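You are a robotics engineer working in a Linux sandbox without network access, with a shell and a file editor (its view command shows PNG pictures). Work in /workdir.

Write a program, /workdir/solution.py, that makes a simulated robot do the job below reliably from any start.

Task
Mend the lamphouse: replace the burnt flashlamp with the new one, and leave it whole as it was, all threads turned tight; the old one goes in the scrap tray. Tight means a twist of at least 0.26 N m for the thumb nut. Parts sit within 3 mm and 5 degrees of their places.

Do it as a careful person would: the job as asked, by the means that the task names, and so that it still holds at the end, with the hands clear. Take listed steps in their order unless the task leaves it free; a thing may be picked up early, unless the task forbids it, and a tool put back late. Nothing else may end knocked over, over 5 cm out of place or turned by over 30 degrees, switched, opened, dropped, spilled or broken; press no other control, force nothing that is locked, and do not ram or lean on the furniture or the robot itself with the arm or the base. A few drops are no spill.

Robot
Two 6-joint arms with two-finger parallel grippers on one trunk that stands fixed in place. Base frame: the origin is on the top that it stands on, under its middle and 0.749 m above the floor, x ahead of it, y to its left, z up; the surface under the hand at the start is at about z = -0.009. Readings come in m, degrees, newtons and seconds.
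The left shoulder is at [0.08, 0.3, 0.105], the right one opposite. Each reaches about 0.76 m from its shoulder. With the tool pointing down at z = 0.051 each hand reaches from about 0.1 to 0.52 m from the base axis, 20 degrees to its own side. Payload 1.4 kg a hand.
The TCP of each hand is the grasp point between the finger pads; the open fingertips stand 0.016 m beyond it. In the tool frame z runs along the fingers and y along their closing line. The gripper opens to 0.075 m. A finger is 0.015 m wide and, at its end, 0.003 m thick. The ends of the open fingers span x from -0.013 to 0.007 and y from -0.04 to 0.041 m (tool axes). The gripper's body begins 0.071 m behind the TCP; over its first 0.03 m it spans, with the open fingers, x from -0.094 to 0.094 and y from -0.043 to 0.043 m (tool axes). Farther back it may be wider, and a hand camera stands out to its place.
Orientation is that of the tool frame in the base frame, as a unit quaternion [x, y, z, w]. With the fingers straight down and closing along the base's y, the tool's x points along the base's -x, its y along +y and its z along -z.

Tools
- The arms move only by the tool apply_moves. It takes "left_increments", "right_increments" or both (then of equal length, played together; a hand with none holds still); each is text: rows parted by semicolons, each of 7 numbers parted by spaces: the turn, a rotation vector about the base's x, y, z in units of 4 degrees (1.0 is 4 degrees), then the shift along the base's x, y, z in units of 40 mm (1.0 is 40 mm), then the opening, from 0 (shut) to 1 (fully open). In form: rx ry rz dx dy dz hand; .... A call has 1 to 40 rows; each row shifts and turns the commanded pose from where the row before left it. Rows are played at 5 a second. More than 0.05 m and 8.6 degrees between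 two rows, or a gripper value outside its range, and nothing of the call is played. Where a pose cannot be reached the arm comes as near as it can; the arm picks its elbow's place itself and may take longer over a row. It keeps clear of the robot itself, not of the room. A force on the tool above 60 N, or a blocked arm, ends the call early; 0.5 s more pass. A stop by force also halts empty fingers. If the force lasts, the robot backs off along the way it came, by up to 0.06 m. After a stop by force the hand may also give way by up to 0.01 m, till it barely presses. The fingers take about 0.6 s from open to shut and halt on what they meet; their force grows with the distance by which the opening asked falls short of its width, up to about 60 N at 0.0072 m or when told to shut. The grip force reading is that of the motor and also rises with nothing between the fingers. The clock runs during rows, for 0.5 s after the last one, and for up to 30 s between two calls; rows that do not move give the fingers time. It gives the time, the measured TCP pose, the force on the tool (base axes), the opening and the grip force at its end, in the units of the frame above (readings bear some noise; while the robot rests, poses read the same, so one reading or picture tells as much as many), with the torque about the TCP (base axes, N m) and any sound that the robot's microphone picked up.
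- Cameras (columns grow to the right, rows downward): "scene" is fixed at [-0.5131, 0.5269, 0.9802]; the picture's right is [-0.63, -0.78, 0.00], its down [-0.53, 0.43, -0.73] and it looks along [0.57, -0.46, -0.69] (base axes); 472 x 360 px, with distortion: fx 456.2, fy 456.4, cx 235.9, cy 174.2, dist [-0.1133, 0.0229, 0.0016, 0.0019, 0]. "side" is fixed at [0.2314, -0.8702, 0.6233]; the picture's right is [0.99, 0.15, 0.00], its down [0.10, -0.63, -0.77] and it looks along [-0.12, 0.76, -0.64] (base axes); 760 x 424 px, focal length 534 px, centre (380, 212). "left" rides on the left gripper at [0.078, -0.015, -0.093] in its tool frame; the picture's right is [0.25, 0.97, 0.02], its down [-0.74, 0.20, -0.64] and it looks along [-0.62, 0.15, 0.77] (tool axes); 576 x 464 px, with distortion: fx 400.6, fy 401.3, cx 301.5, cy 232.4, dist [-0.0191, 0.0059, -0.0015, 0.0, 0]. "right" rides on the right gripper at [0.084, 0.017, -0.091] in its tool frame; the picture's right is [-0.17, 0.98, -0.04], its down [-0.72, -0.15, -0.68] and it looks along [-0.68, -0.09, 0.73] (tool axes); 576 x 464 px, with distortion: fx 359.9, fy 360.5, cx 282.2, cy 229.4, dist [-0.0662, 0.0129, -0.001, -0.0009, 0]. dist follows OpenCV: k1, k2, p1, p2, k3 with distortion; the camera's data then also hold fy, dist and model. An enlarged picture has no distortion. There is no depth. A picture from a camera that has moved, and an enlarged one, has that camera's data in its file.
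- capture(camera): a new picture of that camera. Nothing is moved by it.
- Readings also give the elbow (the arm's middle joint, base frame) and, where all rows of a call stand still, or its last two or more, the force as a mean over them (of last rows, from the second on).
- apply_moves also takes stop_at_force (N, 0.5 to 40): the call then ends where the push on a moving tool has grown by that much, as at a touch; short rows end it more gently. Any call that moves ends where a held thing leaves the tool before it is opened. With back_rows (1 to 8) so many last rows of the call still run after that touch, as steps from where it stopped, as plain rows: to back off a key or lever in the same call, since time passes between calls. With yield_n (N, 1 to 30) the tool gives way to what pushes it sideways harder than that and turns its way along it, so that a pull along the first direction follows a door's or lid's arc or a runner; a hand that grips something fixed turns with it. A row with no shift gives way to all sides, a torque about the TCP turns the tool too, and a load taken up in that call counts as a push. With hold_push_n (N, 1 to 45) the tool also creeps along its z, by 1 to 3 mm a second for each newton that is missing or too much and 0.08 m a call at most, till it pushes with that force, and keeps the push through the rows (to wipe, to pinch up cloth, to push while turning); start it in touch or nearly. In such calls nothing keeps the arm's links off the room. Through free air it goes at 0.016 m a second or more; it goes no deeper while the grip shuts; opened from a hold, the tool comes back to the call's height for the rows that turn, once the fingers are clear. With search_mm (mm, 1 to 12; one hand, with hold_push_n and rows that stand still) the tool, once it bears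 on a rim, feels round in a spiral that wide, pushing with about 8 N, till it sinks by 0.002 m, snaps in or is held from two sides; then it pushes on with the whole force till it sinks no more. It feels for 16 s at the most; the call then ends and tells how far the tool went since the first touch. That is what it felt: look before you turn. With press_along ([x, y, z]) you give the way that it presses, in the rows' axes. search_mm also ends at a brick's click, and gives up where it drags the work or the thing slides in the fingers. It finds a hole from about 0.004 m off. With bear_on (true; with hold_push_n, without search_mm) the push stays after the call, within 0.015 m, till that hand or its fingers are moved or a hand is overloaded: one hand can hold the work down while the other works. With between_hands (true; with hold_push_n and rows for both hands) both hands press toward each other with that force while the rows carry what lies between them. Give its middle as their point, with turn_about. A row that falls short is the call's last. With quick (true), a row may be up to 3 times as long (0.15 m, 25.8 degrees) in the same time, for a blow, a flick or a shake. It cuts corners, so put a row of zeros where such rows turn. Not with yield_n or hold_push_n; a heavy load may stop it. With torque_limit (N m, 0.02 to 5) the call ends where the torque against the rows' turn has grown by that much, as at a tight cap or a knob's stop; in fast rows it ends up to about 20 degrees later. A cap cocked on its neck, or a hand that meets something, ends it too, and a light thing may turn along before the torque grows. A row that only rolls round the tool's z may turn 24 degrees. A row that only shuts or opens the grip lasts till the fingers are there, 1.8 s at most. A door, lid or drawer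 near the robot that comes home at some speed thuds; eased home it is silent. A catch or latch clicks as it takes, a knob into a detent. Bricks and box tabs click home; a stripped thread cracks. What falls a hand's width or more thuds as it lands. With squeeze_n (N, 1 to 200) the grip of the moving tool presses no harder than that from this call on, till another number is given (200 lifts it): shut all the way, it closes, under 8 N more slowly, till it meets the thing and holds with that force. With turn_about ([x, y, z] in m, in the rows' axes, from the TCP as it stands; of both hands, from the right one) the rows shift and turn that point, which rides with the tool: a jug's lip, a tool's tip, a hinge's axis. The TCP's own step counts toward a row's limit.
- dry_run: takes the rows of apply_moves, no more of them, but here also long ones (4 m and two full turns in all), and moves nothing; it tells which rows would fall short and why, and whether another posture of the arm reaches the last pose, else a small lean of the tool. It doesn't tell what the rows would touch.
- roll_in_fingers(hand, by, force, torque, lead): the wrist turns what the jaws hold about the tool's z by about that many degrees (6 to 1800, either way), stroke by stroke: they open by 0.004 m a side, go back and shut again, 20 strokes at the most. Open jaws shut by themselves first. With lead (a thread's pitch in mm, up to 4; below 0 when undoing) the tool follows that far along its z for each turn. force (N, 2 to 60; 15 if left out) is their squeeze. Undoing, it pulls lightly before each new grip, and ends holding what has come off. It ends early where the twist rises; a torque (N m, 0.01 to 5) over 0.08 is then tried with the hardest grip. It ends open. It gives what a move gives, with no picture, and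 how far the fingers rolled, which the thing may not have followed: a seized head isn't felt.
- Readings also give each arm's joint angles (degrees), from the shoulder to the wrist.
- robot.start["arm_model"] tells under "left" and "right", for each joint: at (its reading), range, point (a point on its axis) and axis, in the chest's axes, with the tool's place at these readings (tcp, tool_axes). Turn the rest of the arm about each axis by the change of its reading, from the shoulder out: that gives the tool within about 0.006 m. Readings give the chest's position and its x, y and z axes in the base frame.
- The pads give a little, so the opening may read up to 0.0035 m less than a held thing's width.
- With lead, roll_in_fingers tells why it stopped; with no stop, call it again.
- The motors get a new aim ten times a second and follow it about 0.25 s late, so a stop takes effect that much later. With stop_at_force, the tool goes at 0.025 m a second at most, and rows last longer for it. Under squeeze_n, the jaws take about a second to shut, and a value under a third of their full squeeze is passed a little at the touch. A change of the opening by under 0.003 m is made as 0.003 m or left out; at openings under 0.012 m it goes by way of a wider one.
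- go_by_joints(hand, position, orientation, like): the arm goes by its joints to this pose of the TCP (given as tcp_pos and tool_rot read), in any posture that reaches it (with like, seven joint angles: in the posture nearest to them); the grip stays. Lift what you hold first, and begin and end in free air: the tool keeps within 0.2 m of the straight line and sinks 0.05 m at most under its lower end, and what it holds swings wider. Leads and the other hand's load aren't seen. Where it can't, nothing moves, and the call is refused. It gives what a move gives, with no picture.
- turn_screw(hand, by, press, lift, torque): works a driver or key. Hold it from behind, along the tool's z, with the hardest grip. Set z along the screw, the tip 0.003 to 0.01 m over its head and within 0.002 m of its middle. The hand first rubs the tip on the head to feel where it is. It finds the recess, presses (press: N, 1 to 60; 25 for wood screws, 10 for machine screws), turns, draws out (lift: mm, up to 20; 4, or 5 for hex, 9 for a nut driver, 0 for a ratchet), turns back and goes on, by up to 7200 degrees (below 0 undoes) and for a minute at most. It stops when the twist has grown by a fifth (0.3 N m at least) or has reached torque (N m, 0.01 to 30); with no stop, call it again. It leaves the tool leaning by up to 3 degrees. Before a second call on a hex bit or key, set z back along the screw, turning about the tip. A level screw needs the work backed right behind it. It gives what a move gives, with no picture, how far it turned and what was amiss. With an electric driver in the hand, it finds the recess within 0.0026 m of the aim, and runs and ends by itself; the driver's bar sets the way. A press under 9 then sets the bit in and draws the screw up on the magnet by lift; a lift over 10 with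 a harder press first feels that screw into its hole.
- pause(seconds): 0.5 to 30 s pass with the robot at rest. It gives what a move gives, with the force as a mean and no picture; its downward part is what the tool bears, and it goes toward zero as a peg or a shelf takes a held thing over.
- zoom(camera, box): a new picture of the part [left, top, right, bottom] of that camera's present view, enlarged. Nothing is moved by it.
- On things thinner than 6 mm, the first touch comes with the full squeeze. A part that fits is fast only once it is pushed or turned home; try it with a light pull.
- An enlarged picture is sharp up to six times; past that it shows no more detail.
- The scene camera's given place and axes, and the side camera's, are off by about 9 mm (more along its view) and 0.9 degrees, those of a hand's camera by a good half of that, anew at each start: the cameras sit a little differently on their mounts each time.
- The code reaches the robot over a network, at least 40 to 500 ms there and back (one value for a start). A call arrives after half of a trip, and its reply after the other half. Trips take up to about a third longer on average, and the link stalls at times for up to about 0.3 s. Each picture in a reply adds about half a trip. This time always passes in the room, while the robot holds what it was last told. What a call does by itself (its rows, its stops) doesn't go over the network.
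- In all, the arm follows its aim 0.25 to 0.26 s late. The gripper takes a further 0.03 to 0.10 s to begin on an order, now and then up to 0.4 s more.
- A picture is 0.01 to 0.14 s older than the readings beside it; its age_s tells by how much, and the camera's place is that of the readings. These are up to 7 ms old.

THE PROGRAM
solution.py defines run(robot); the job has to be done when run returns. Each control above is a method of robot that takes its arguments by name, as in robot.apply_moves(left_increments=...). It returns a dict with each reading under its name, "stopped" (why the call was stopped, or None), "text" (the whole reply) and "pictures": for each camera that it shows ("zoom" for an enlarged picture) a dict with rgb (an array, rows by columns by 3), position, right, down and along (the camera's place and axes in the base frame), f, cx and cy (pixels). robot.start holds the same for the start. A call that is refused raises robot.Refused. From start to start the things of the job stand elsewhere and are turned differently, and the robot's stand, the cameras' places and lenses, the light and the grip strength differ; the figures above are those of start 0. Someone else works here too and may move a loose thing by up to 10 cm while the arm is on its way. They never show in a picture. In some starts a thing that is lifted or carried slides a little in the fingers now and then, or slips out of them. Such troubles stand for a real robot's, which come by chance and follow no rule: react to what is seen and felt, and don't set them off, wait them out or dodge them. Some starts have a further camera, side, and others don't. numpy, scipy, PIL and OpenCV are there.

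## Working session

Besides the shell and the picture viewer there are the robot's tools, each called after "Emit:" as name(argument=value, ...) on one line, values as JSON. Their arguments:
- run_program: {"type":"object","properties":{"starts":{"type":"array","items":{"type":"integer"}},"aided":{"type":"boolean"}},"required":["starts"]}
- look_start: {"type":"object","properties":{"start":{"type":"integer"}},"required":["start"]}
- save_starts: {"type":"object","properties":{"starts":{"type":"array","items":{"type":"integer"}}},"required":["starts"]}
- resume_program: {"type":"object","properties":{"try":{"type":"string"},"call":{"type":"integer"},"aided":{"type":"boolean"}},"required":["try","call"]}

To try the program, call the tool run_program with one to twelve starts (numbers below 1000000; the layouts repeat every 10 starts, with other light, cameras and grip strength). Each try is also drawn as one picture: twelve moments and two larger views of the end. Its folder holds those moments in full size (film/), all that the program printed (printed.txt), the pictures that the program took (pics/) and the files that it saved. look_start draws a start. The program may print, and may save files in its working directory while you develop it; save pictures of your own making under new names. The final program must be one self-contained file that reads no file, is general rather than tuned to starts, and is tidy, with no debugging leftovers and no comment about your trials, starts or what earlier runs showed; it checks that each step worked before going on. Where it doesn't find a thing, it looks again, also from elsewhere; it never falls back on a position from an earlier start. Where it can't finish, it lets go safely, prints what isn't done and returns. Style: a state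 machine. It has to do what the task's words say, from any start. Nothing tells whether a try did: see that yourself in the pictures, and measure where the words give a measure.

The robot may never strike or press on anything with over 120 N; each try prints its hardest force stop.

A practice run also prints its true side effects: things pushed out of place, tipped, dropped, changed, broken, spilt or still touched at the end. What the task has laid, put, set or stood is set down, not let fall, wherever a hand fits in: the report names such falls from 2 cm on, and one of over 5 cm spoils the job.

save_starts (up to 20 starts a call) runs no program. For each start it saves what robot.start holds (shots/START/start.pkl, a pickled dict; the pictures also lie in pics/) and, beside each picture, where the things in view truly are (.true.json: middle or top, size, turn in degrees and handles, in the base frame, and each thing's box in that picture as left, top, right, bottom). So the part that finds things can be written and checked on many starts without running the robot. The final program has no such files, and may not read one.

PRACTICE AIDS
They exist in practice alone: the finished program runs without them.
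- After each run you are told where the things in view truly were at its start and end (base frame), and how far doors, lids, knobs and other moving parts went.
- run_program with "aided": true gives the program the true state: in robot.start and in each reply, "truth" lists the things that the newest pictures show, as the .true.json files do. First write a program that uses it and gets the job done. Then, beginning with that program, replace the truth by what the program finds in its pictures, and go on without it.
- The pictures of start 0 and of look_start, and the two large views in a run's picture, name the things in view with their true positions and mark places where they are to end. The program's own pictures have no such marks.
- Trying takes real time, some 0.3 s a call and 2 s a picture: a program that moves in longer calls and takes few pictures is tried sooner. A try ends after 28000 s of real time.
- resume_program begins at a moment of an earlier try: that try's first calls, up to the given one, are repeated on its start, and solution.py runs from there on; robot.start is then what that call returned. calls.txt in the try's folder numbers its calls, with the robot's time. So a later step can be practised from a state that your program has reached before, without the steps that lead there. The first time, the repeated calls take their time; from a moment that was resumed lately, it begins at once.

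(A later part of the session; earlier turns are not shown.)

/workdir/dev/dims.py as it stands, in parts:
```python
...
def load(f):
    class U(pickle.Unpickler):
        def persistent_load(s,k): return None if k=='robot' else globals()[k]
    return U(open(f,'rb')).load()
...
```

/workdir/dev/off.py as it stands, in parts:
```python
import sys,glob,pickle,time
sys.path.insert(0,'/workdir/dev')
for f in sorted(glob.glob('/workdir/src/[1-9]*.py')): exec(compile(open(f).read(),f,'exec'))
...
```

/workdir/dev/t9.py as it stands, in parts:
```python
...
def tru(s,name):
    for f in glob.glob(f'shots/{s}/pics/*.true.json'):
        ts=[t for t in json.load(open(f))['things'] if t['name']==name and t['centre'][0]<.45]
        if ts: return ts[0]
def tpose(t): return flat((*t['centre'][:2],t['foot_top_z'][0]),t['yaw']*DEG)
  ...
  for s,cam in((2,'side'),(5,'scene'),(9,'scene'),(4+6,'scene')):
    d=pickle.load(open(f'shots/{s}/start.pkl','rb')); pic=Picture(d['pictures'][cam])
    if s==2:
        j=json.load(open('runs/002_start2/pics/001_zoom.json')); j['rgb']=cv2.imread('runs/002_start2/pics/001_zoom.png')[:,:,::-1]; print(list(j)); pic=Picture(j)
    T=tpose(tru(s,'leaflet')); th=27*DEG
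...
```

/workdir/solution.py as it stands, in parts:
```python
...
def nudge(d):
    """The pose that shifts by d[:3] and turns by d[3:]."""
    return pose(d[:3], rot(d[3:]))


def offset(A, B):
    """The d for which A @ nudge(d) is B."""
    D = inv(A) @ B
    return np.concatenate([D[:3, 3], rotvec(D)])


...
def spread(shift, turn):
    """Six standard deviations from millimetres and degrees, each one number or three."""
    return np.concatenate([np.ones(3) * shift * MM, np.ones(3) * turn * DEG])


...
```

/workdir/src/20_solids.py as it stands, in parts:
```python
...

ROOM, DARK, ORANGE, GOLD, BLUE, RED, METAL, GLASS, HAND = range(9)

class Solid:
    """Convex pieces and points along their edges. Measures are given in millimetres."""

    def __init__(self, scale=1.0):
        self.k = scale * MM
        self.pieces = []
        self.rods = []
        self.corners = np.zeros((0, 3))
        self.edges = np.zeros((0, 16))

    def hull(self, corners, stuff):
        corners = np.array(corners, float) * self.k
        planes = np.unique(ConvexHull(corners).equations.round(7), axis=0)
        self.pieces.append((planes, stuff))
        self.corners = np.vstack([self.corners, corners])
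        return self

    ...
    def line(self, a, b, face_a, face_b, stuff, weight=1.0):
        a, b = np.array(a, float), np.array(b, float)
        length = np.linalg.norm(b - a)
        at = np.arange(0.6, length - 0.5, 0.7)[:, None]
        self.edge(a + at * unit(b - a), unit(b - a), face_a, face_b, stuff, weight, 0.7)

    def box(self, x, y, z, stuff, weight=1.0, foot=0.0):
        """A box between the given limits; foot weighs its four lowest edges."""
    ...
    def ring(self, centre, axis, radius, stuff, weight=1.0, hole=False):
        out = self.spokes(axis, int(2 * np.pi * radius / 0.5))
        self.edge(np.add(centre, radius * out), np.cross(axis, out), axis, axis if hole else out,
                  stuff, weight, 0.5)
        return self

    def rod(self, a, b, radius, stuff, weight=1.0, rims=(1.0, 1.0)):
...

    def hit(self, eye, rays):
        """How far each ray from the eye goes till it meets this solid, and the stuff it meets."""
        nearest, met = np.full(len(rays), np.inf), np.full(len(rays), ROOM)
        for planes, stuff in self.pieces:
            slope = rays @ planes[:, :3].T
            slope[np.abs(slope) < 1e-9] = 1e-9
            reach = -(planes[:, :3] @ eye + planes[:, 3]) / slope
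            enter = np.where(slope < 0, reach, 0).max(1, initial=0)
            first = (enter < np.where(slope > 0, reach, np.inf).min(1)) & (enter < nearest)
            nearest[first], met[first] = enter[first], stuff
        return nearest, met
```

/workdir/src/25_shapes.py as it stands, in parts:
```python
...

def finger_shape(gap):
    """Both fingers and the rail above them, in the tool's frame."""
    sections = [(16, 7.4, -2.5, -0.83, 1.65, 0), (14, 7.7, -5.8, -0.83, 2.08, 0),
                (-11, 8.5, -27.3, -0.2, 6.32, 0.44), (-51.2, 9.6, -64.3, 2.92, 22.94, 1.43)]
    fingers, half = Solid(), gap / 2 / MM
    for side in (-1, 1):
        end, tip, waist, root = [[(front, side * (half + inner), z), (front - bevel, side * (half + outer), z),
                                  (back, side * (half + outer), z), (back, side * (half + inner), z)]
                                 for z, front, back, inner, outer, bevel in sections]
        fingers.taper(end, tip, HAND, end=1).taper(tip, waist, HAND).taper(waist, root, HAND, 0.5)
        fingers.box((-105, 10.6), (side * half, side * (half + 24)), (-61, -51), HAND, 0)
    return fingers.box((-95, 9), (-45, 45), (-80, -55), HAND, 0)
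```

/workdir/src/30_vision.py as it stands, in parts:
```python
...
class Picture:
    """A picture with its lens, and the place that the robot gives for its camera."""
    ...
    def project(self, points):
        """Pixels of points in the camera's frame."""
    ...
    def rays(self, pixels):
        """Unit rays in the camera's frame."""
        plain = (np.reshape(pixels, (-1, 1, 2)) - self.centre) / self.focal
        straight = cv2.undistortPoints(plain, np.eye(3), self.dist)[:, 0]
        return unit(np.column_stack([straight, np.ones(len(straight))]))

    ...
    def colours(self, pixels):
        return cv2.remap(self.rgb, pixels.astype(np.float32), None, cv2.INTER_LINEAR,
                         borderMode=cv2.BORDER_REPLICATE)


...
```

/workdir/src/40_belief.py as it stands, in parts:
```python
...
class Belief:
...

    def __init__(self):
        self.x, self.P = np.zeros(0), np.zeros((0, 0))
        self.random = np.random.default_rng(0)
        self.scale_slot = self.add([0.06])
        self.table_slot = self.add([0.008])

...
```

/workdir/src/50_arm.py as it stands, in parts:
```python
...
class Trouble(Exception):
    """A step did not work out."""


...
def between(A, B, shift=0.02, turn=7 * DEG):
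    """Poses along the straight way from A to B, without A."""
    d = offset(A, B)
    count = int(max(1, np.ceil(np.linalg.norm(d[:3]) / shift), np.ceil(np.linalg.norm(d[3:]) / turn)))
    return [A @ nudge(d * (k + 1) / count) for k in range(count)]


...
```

View /workdir/view/m.png

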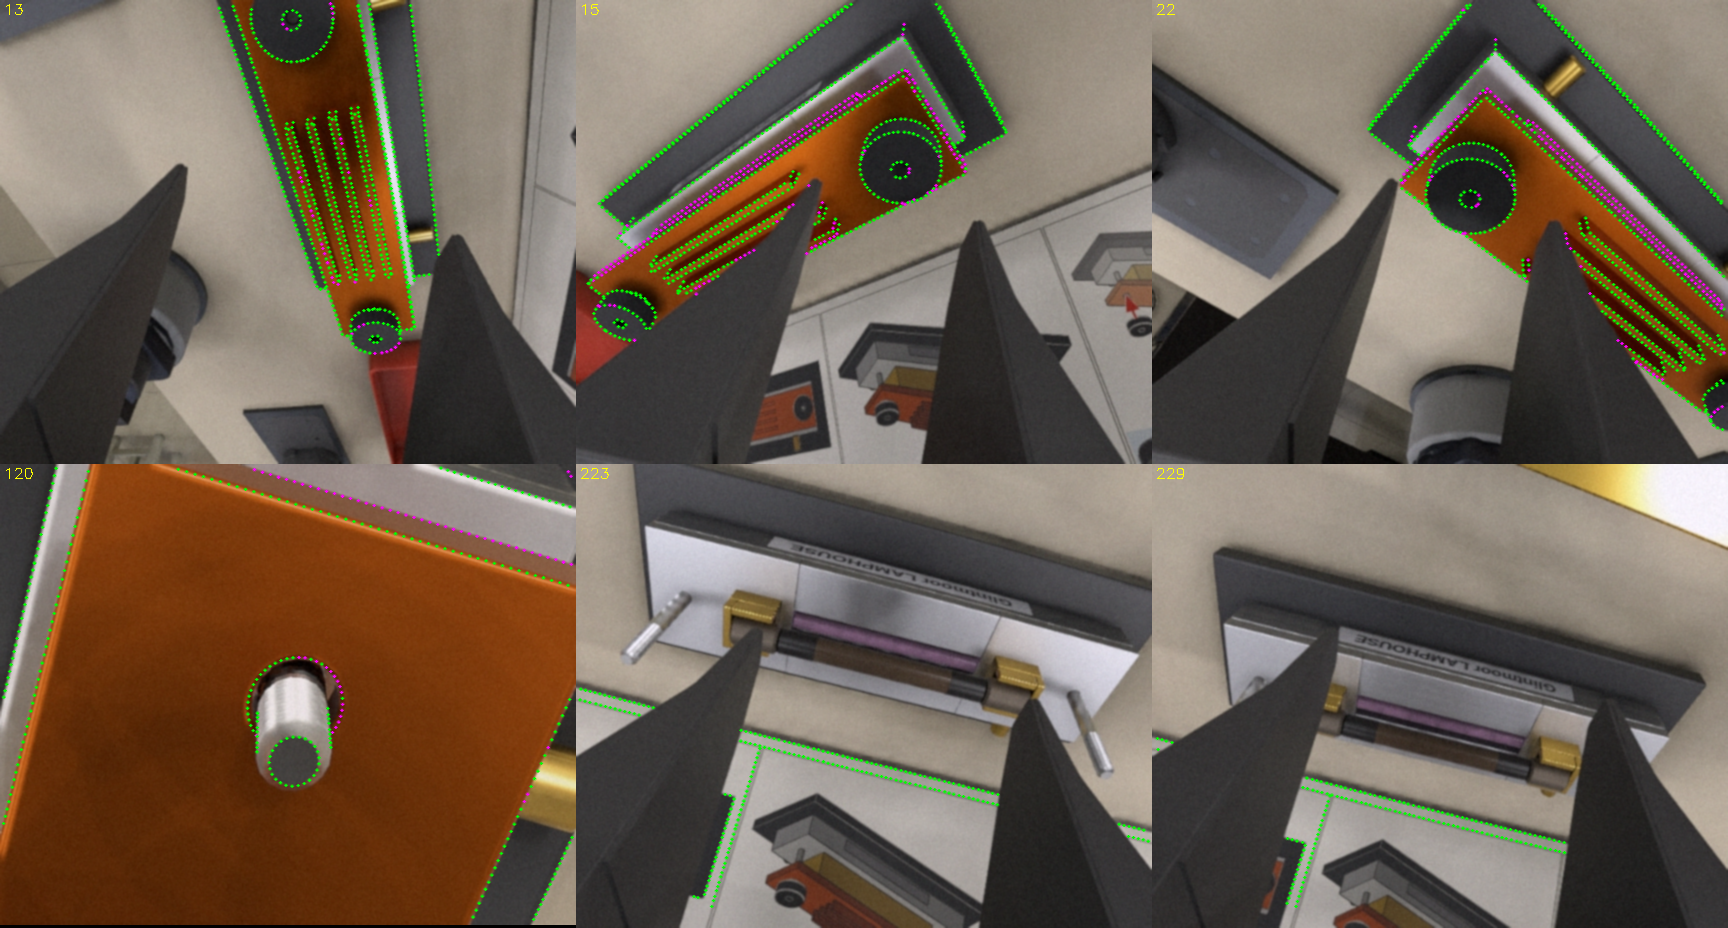

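```bash
cd /workdir && cp -r src src_v1 && cat > src/10_geometry.py <<'EOF'
import cv2
import numpy as np
from scipy import ndimage
from scipy.sparse.csgraph import dijkstra
from scipy.spatial import ConvexHull
from scipy.spatial.distance import cdist
from scipy.spatial.transform import Rotation

MM = 0.001
DEG = np.pi / 180
TURN = 2 * np.pi
EX, EY, EZ = np.eye(3)


class Trouble(Exception):
    """A step did not work out."""


# ----------------------------------------------------------------------------- rigid motions
# Poses are 4 x 4 matrices. These functions also take stacks of their arguments.

def rot(v):
    v = np.asarray(v, float)
    return Rotation.from_rotvec(v.reshape(-1, 3)).as_matrix().reshape(v.shape + (3,))


def rotvec(R):
    w = np.stack([R[..., 2, 1] - R[..., 1, 2], R[..., 0, 2] - R[..., 2, 0], R[..., 1, 0] - R[..., 0, 1]], -1)
    return unit(w) * np.arctan2(norm(w), R[..., 0, 0] + R[..., 1, 1] + R[..., 2, 2] - 1)[..., None]


def pose(p=(0, 0, 0), R=np.eye(3)):
    T = np.zeros(np.broadcast_shapes(np.shape(p)[:-1], R.shape[:-2]) + (4, 4))
    T[..., :3, :3], T[..., :3, 3], T[..., 3, 3] = R, p, 1
    return T


def inv(T):
    R = T[..., :3, :3].swapaxes(-1, -2)
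    return pose(-(R @ T[..., :3, 3:])[..., 0], R)


def nudge(d):
    """The pose that shifts by d[:3] and turns by d[3:]."""
    return pose(d[..., :3], rot(d[..., 3:]))


def offset(A, B):
    """The d for which A @ nudge(d) is B."""
    D = inv(A) @ B
    return np.concatenate([D[..., :3, 3], rotvec(D)], -1)


def apply(T, points):
    return np.asarray(points) @ T[..., :3, :3].swapaxes(-1, -2) + (T[..., None, :3, 3] if T.ndim > 2 else T[:3, 3])


def spin(axis, angle):
    return pose(R=rot(np.multiply.outer(angle, axis)))


def flat(p, yaw):
    return pose(p) @ spin(EZ, yaw)


def downward(p, yaw):
    """A tool pose that points down, with its camera toward yaw."""
    return flat(p, yaw) @ spin(EX, np.pi)


def raised(T, height):
    return pose(np.multiply.outer(height, EZ)) @ T


def spun_like(T, axis, model):
    """T, turned about its own axis so that it lies as much like the model as it can."""
    first = np.roll(axis, 1)
    second, D = np.cross(axis, first), (inv(T) @ model)[:3, :3]
    return T @ spin(axis, np.arctan2(second @ D @ first - first @ D @ second, first @ D @ first + second @ D @ second))


def between(A, B, shift, turn=7 * DEG):
    """Poses along the straight way from A to B, without A."""
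    d = offset(A, B)
    count = int(max(norm(d[:3]) / shift, norm(d[3:]) / turn)) + 1
    return A @ nudge(np.outer(np.arange(1, count + 1) / count, d))


def bearing(v):
    return np.arctan2(v[..., 1], v[..., 0])


def wrap(angle, period=TURN):
    return (angle + period / 2) % period - period / 2


def norm(v):
    return np.linalg.norm(v, axis=-1)


def unit(v):
    return v / (norm(v)[..., None] + 1e-30)


def ramp(x, low, high):
    return np.clip((x - low) / (high - low), 0, 1)


def combinations(*choices):
    """One column for each list of choices, with a row for every way to combine them."""
    return [grid.ravel() for grid in np.meshgrid(*choices, indexing="ij")]


def spread(shift, turn):
    """Six standard deviations from millimetres and degrees, each one number or three."""
    return np.concatenate([np.ones(3) * shift * MM, np.ones(3) * turn * DEG])


EOF
python3 - <<'EOF'
import re
s=open('/workdir/src/20_solids.py').read()
s=s.replace("ROOM, DARK, ORANGE, GOLD, BLUE, RED, METAL, GLASS, HAND = range(9)","ROOM, DARK, ORANGE, GOLD, BLUE, RED, PLAIN, HAND = range(8)")
s=s.replace('''    def __init__(self, scale=1.0):
        self.k = scale * MM
''','''    def __init__(self):
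''').replace("self.k","MM").replace("np.linalg.norm(","norm(")
i=s.index("    def hit(self")
s=s[:i]+'''    def bounds(self):
        return self.corners.min(0), self.corners.max(0)

    def frame(self, step=0.015):
        """Points around the lower and the upper rim of the bounding box."""
        low, high = self.bounds()
        x, y = [np.linspace(low[k], high[k], int((high[k] - low[k]) / step) + 2) for k in (0, 1)]
        z = low[2], high[2]
        return np.hstack([combinations(x, y[[0, -1]], z), combinations(x[[0, -1]], y[1:-1], z)]).T

    def hit(self, eye, rays):
        """How far each ray from the eye goes till it meets this solid, and the stuff it meets."""
        nearest, met = np.full(len(rays), np.inf), np.full(len(rays), ROOM)
        walls = (np.array(self.bounds())[:, None] - eye) / (rays + 1e-12)
        near = np.flatnonzero(walls.min(0).max(1, initial=0) < walls.max(0).min(1))
        for planes, stuff in self.pieces if len(near) else ():
            slope = rays[near] @ planes[:, :3].T + 1e-12
            reach = -(planes[:, :3] @ eye + planes[:, 3]) / slope
            enter = np.where(slope < 0, reach, 0).max(1, initial=0)
            first = (enter < np.where(slope > 0, reach, np.inf).min(1)) & (enter < nearest[near])
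            nearest[near[first]], met[near[first]] = enter[first], stuff
        return nearest, met

    def distance(self, points):
        """At least how far points are from this solid; below zero inside it."""
        low, high = self.bounds()
        distance = norm(np.maximum(np.maximum(low - points, points - high), 0))
        near = distance < 0.05
        if near.any():
            close = points[near].T
            least = np.min([(planes[:, :3] @ close + planes[:, 3:]).max(0) for planes, _ in self.pieces], 0)
            distance[near] = np.where(distance[near] > 0, np.maximum(least, distance[near]), least)
        return distance


'''
open('/workdir/src/20_solids.py','w').write(s)
s=open('/workdir/src/25_shapes.py').read()
fing=s[s.index("def finger_shape"):]
s='''# Measures of the lamphouse at scale 1, in metres. A part's frame lies under its middle, with x along
# its length; a lamp's frame lies on its axis.
STUD_X = 0.085
STUD_TOP = 0.0813
LAMP_Z = 0.048
HOOD_Z = 0.034
PLATE_Z = 0.062
NUT_Z = 0.070
CRADLE_Z = 0.020
PITCH = 0.001
THREAD = 0.0055


def pockets(solid, x, y, z, stuff):
    """Adds the two pockets that take a lamp's caps."""
    for end in (-1, 1):
        solid.box((end * x[0], end * x[2]), (-y[1], y[1]), z[:2], stuff, 0.5, foot=1)
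        solid.box((end * x[1], end * x[2]), (-y[1], y[1]), z[1:], stuff, 0.5)
        for side in (-1, 1):
            solid.box((end * x[0], end * x[1]), (side * y[0], side * y[1]), z[1:], stuff, 0.5)
    return solid


def body_shape():
    body = Solid().box((-115, 115), (-44.9, 44.9), (0.5, 11.4), DARK, foot=0.3)
    body.box((-100, 100), (-26, 26), (11.4, 34), PLAIN)
    for end in (-1, 1):
        body.rod((end * 85, 0, 34), (end * 85, 0, 80.3), 3, PLAIN, 0.6, rims=(0, 0))
        body.ring((end * 85, 0, 81.3), EZ, 2, PLAIN, hole=True)
        body.rod((end * 70, 26, 20.2), (end * 70, 41.4, 20.2), 4.25, GOLD, rims=(0, 1))
        body.line((-40, end * 6.1, 34), (40, end * 6.1, 34), EZ, EZ, PLAIN, 0.5)
        body.line((end * 40, -26, 34), (end * 40, 26, 34), EZ, EZ, PLAIN, 0.5)
    return pockets(body, (45.2, 60.8, 63.9), (6.55, 9.3), (34, 42.3, 49), GOLD)


def cradle_shape():
    cradle = Solid().box((-70, 70), (-23.9, 23.9), (0.5, 4.8), BLUE, foot=0.3)
    return pockets(cradle, (46.1, 62.1, 66), (7.05, 10.9), (4.8, 14, 20), BLUE)


def lamp_shape():
    lamp = Solid().rod((-42, 0, 0), (42, 0, 0), 5, PLAIN, 0.6, rims=(0, 0))
    for end in (-1, 1):
        lamp.rod((end * 43, 0, 0), (end * 59.2, 0, 0), 6, PLAIN)
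    return lamp


def hood_shape():
    return Solid().box((-71, 71), (-16.85, 16.85), (0, 27.8), GOLD, foot=0.3)


def plate_shape():
    plate = Solid().box((-100, 100), (-21.9, 21.9), (0.3, 8), ORANGE, foot=0.7)
    for y in (-13.5, -4.5, 4.5, 13.5):
        plate.box((-45, 45), (y - 1.35, y + 1.35), (8, 18), ORANGE, 0.4)
    for x in (-85, 85):
        plate.ring((x, 0, 8), EZ, 3.9, PLAIN, hole=True)
    return plate


def nut_shape():
    nut = Solid().rod((0, 0, 5.9), (0, 0, 16), 13.7, DARK).rod((0, 0, 0), (0, 0, 5.9), 7, DARK, 0.3, rims=(1, 0))
    return nut.ring((0, 0, 16.3), EZ, 3.1, DARK, hole=True)


def tray_shape():
    tray = Solid().box((-88, 88), (-48, 48), (0, 4), RED)
    for side in (-1, 1):
        tray.box((side * 80, side * 90), (-49, 49), (0, 28), RED).box((-90, 90), (side * 42, side * 49), (0, 28), RED)
    return tray


# The leaflet is an A3 sheet on a stand. LEAFLET_INK tells how dark its print is, in squares of 15 mm.
LEAFLET_LEAN = 28 * DEG
LEAFLET_INK = """
@@INK@@
"""


def on_leaflet(across, up):
    return np.stack(np.broadcast_arrays(across, up * np.sin(LEAFLET_LEAN) - 96.5, up * np.cos(LEAFLET_LEAN) + 1), -1)


def leaflet_shape():
    face = np.array([0, -np.cos(LEAFLET_LEAN), np.sin(LEAFLET_LEAN)])
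    leaflet = Solid().hull([corner for x in (-210, 210)
                            for corner in (on_leaflet(x, 0), on_leaflet(x, 297), (x, 96.5, 0))], PLAIN)
    for left, right, low, high in ((-210, 210, 0, 297), (-201, 201, 7, 267), (-101.5, 52, 7, 138), (58, 195.5, 38, 92)):
        corners = on_leaflet(np.array([left, right, right, left]), np.array([low, low, high, high]))
        for k in range(4):
            leaflet.line(corners[k - 1], corners[k], face, face, PLAIN, 0.3)
    return leaflet


def stand_shape():
    """The robot's own mast and the feet of its arms, in the base frame."""
    stand = Solid().rod((0, 0, -10), (0, 0, 50), 55, HAND, 0).rod((0, 0, 50), (0, 0, 110), 45, HAND, 0)
    stand.hull([(x + back, y, z) for x in (-24, 24) for y in (-24, 24) for back, z in ((0, 90), (-170, 600))], HAND)
    for y in (-300, 300):
        stand.box((22, 98), (y - 102, y + 102), (-10, 26), HAND, 0).rod((60, y, 26), (60, y, 140), 50, HAND, 0)
    return stand


'''+fing+'''def hand_balls(gap, camera_y):
    """Rows of centre and radius of balls that cover a hand, in the tool's frame."""
    half = gap / 2 / MM
    finger = [(3, 1, 17, 3.2), (-7, 1, 15, 3.2), (3, 1, 6, 5), (-10, 1, 6, 5), (3, 3, -8, 6), (-10, 3, -8, 6),
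              (-22, 3, -8, 6), (0, 7, -28, 10), (-20, 7, -28, 10), (-38, 7, -28, 10),
              (-2, 12, -56, 17), (-32, 12, -56, 17), (-62, 12, -56, 17), (-93, 12, -58, 17)]
    balls = [(x, side * (half + y), z, radius) for side in (-1, 1) for x, y, z, radius in finger]
    balls += [(x, y, -80, 28) for x in (-75, -42, -10) for y in (-22, 22)]
    balls += [(-44, 0, -120, 40), (-44, 0, -160, 40), (35, camera_y / MM / 2, -115, 20), (88, camera_y / MM, -102, 24)]
    return np.array(balls) * MM


'''
open('/workdir/src/25_shapes.py','w').write(s)
EOF
python3 - <<'EOF'
import sys; sys.path.insert(0,'/workdir/dev')
import os; os.chdir('/workdir')
from t9 import *
j=json.load(open('runs/002_start2/pics/001_zoom.json')); j['rgb']=cv2.imread('runs/002_start2/pics/001_zoom.png')[:,:,::-1]; pic=Picture(j)
def rect(pic,T):
    th=27*DEG; u,v=np.meshgrid(np.arange(-250,250,.6),np.arange(330,-30,-.6))
    return pic.colours(pic.project(apply(inv(pic.given)@T,np.stack([u,-96.5+v*np.sin(th),v*np.cos(th)],-1)*MM)))
im=rect(Picture(pickle.load(open('shots/5/start.pkl','rb'))['pictures']['scene']),tpose(tru(5,'leaflet')))
src=np.float32([(948-834,90),(1598-834,96),(1582-834,532),(926-834,523)]); dst=np.float32([(9,30),(411,30),(411,290),(9,290)])
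w=cv2.warpPerspective(im,cv2.getPerspectiveTransform(src,dst),(420,300)).mean(2)
white=cv2.GaussianBlur(cv2.morphologyEx(w,cv2.MORPH_CLOSE,np.ones((75,75))),(0,0),10)
ink=np.clip(1-w/white,0,1); ink[:4]=0; ink[292:]=0; ink[:,:5]=0; ink[:,-5:]=0
c=cv2.resize(ink,(28,20),interpolation=cv2.INTER_AREA)
txt='\n'.join('    '+''.join('.123456789'[int(np.clip((x-.03)*12,0,9))] for x in r) for r in c); print(txt)
s=open('src/25_shapes.py').read().replace('@@INK@@',txt); open('src/25_shapes.py','w').write(s)
EOF
```

```text
    ..11212..1222121221.........
    .222322112221222221.........
    .2...1231.....3....214...12.
    .1...122...1..2...1122...11.
    ............................
    .........1.....131....542...
    .142....1221...2454...24651.
    .465431134321.23323..23333..
    ...2563...2331..23331.23423.
    .........................2..
    11....1...........111....1..
    23...481.........122312222..
    11...11..52.................
    ..1......57752....111111111.
    ..2.....24667753.1767777767.
    .14433.167655663.1776666677.
    .34333...147754441766777677.
    ..13432.....2575..233333333.
    .....1...........1..........
    ............................
```

Emit:
save_starts(starts=[20,21,22,23,24,25,26,27,28,29,30,31,32,33,34,35,36,37,38,39])

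```text
shots/20: start.pkl, pics/000_scene.true.json, pics/000_right.true.json, pics/000_left.true.json, pics/000_side.true.json
shots/21: start.pkl, pics/000_scene.true.json, pics/000_right.true.json, pics/000_left.true.json, pics/000_side.true.json
shots/22: start.pkl, pics/000_scene.true.json, pics/000_right.true.json, pics/000_left.true.json, pics/000_side.true.json
shots/23: start.pkl, pics/000_scene.true.json, pics/000_right.true.json, pics/000_left.true.json, pics/000_side.true.json
shots/24: start.pkl, 
shots/25: start.pkl, pics/000_scene.true.json, pics/000_right.true.json, pics/000_left.true.json, pics/000_side.true.json
shots/26: start.pkl, pics/000_scene.true.json, pics/000_right.true.json, pics/000_left.true.json, pics/000_side.true.json
shots/27: start.pkl, pics/000_scene.true.json, pics/000_right.true.json, pics/000_left.true.json, pics/000_side.true.json
shots/28: start.pkl, pics/000_scene.true.json, pics/000_right.true.json, pics/000_left.true.json, pics/000_side.true.json
shots/29: start.pkl, pics/000_scene.true.json, pics/000_right.true.json, pics/000_left.true.json, pics/000_side.true.json
shots/30: start.pkl, pics/000_scene.true.json, pics/000_right.true.json, pics/000_left.true.json, pics/000_side.true.json
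shots/31: start.pkl, pics/000_scene.true.json, pics/000_right.true.json, pics/000_left.true.json, pics/000_side.true.json
shots/32: start.pkl, pics/000_scene.true.json, pics/000_right.true.json, pics/000_left.true.json, pics/000_side.true.json
shots/33: start.pkl, pics/000_scene.true.json, pics/000_right.true.json, pics/000_left.true.json, pics/000_side.true.json
shots/34: start.pkl, 
shots/35: start.pkl, pics/000_scene.true.json, pics/000_right.true.json, pics/000_left.true.json, pics/000_side.true.json
shots/36: start.pkl, pics/000_scene.true.json, pics/000_right.true.json, pics/000_left.true.json, pics/000_side.true.json
shots/37: start.pkl, pics/000_scene.true.json, pics/000_right.true.json, pics/000_left.true.json, pics/000_side.true.json
shots/38: start.pkl, pics/000_scene.true.json, pics/000_right.true.json, pics/000_left.true.json, pics/000_side.true.json
shots/39: start.pkl, pics/000_scene.true.json, pics/000_right.true.json, pics/000_left.true.json, pics/000_side.true.json
```

```bash
cd /workdir && ls -la . src dev && wc -l src/*.py
```

```text
.:
total 3880
drwxr-xr-x 10 agent agent    4096 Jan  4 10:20 .
drwxr-xr-x 22 root  root     4096 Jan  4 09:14 ..
drwxr-xr-x  2 agent agent    4096 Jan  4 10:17 dev
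drwxr-xr-x  2 agent agent    4096 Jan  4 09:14 pics
drwxr-xr-x 15 agent agent    4096 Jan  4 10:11 runs
drwxr-xr-x 42 agent agent    4096 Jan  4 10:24 shots
-rw-r--r--  1 agent agent 3926502 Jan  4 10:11 solution.py
drwxr-xr-x  2 agent agent    4096 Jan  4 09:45 src
drwxr-xr-x  2 agent agent    4096 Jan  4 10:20 src_v1
drwxr-xr-x  3 agent agent    4096 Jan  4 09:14 start0
drwxr-xr-x  2 agent agent    4096 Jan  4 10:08 view

dev:
total 156
drwxr-xr-x  2 agent agent  4096 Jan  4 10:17 .
drwxr-xr-x 10 agent agent  4096 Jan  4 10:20 ..
-rw-r--r--  1 agent agent   398 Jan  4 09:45 build.py
-rw-r--r--  1 agent agent 31319 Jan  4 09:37 cal1.pkl
-rw-r--r--  1 agent agent  3561 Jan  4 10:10 dims.py
-rw-r--r--  1 agent agent   964 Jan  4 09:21 e1.py
-rw-r--r--  1 agent agent  1752 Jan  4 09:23 e2.py
-rw-r--r--  1 agent agent  2064 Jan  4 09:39 e3.py
-rw-r--r--  1 agent agent  3528 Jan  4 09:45 e4.py
-rw-r--r--  1 agent agent  4213 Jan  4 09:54 e5.py
-rw-r--r--  1 agent agent  4452 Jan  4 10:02 e6.py
-rw-r--r--  1 agent agent  2086 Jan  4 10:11 e7.py
-rw-r--r--  1 agent agent    77 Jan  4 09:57 exp.py
-rw-r--r--  1 agent agent  1117 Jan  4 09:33 fk_check.py
-rw-r--r--  1 agent agent  2959 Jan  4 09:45 hooks.py
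-rw-r--r--  1 agent agent  2713 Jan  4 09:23 lib0.py
-rw-r--r--  1 agent agent   407 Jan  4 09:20 mont.py
-rw-r--r--  1 agent agent  1210 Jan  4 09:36 off.py
-rw-r--r--  1 agent agent   604 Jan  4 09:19 summ.py
-rw-r--r--  1 agent agent   861 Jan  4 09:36 t1.py
-rw-r--r--  1 agent agent  3285 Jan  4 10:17 t10.py
-rw-r--r--  1 agent agent  2034 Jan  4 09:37 t2.py
-rw-r--r--  1 agent agent  1866 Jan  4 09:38 t3.py
-rw-r--r--  1 agent agent  1861 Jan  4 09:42 t4.py
-rw-r--r--  1 agent agent  1793 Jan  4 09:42 t5.py
-rw-r--r--  1 agent agent  1848 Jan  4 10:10 t6.py
-rw-r--r--  1 agent agent  1409 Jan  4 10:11 t7.py
-rw-r--r--  1 agent agent   510 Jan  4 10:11 t8.py
-rw-r--r--  1 agent agent  1413 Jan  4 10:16 t9.py
-rw-r--r--  1 agent agent   764 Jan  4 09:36 viz.py

src:
total 60
drwxr-xr-x  2 agent agent 4096 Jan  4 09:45 .
drwxr-xr-x 10 agent agent 4096 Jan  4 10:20 ..
-rw-r--r--  1 agent agent 3248 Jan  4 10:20 10_geometry.py
-rw-r--r--  1 agent agent 6776 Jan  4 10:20 20_solids.py
-rw-r--r--  1 agent agent 6270 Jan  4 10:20 25_shapes.py
-rw-r--r--  1 agent agent 8908 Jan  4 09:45 30_vision.py
-rw-r--r--  1 agent agent 7565 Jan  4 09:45 40_belief.py
-rw-r--r--  1 agent agent 9386 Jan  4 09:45 50_arm.py
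  118 src/10_geometry.py
  137 src/20_solids.py
  148 src/25_shapes.py
  174 src/30_vision.py
  161 src/40_belief.py
  196 src/50_arm.py
  934 total
```

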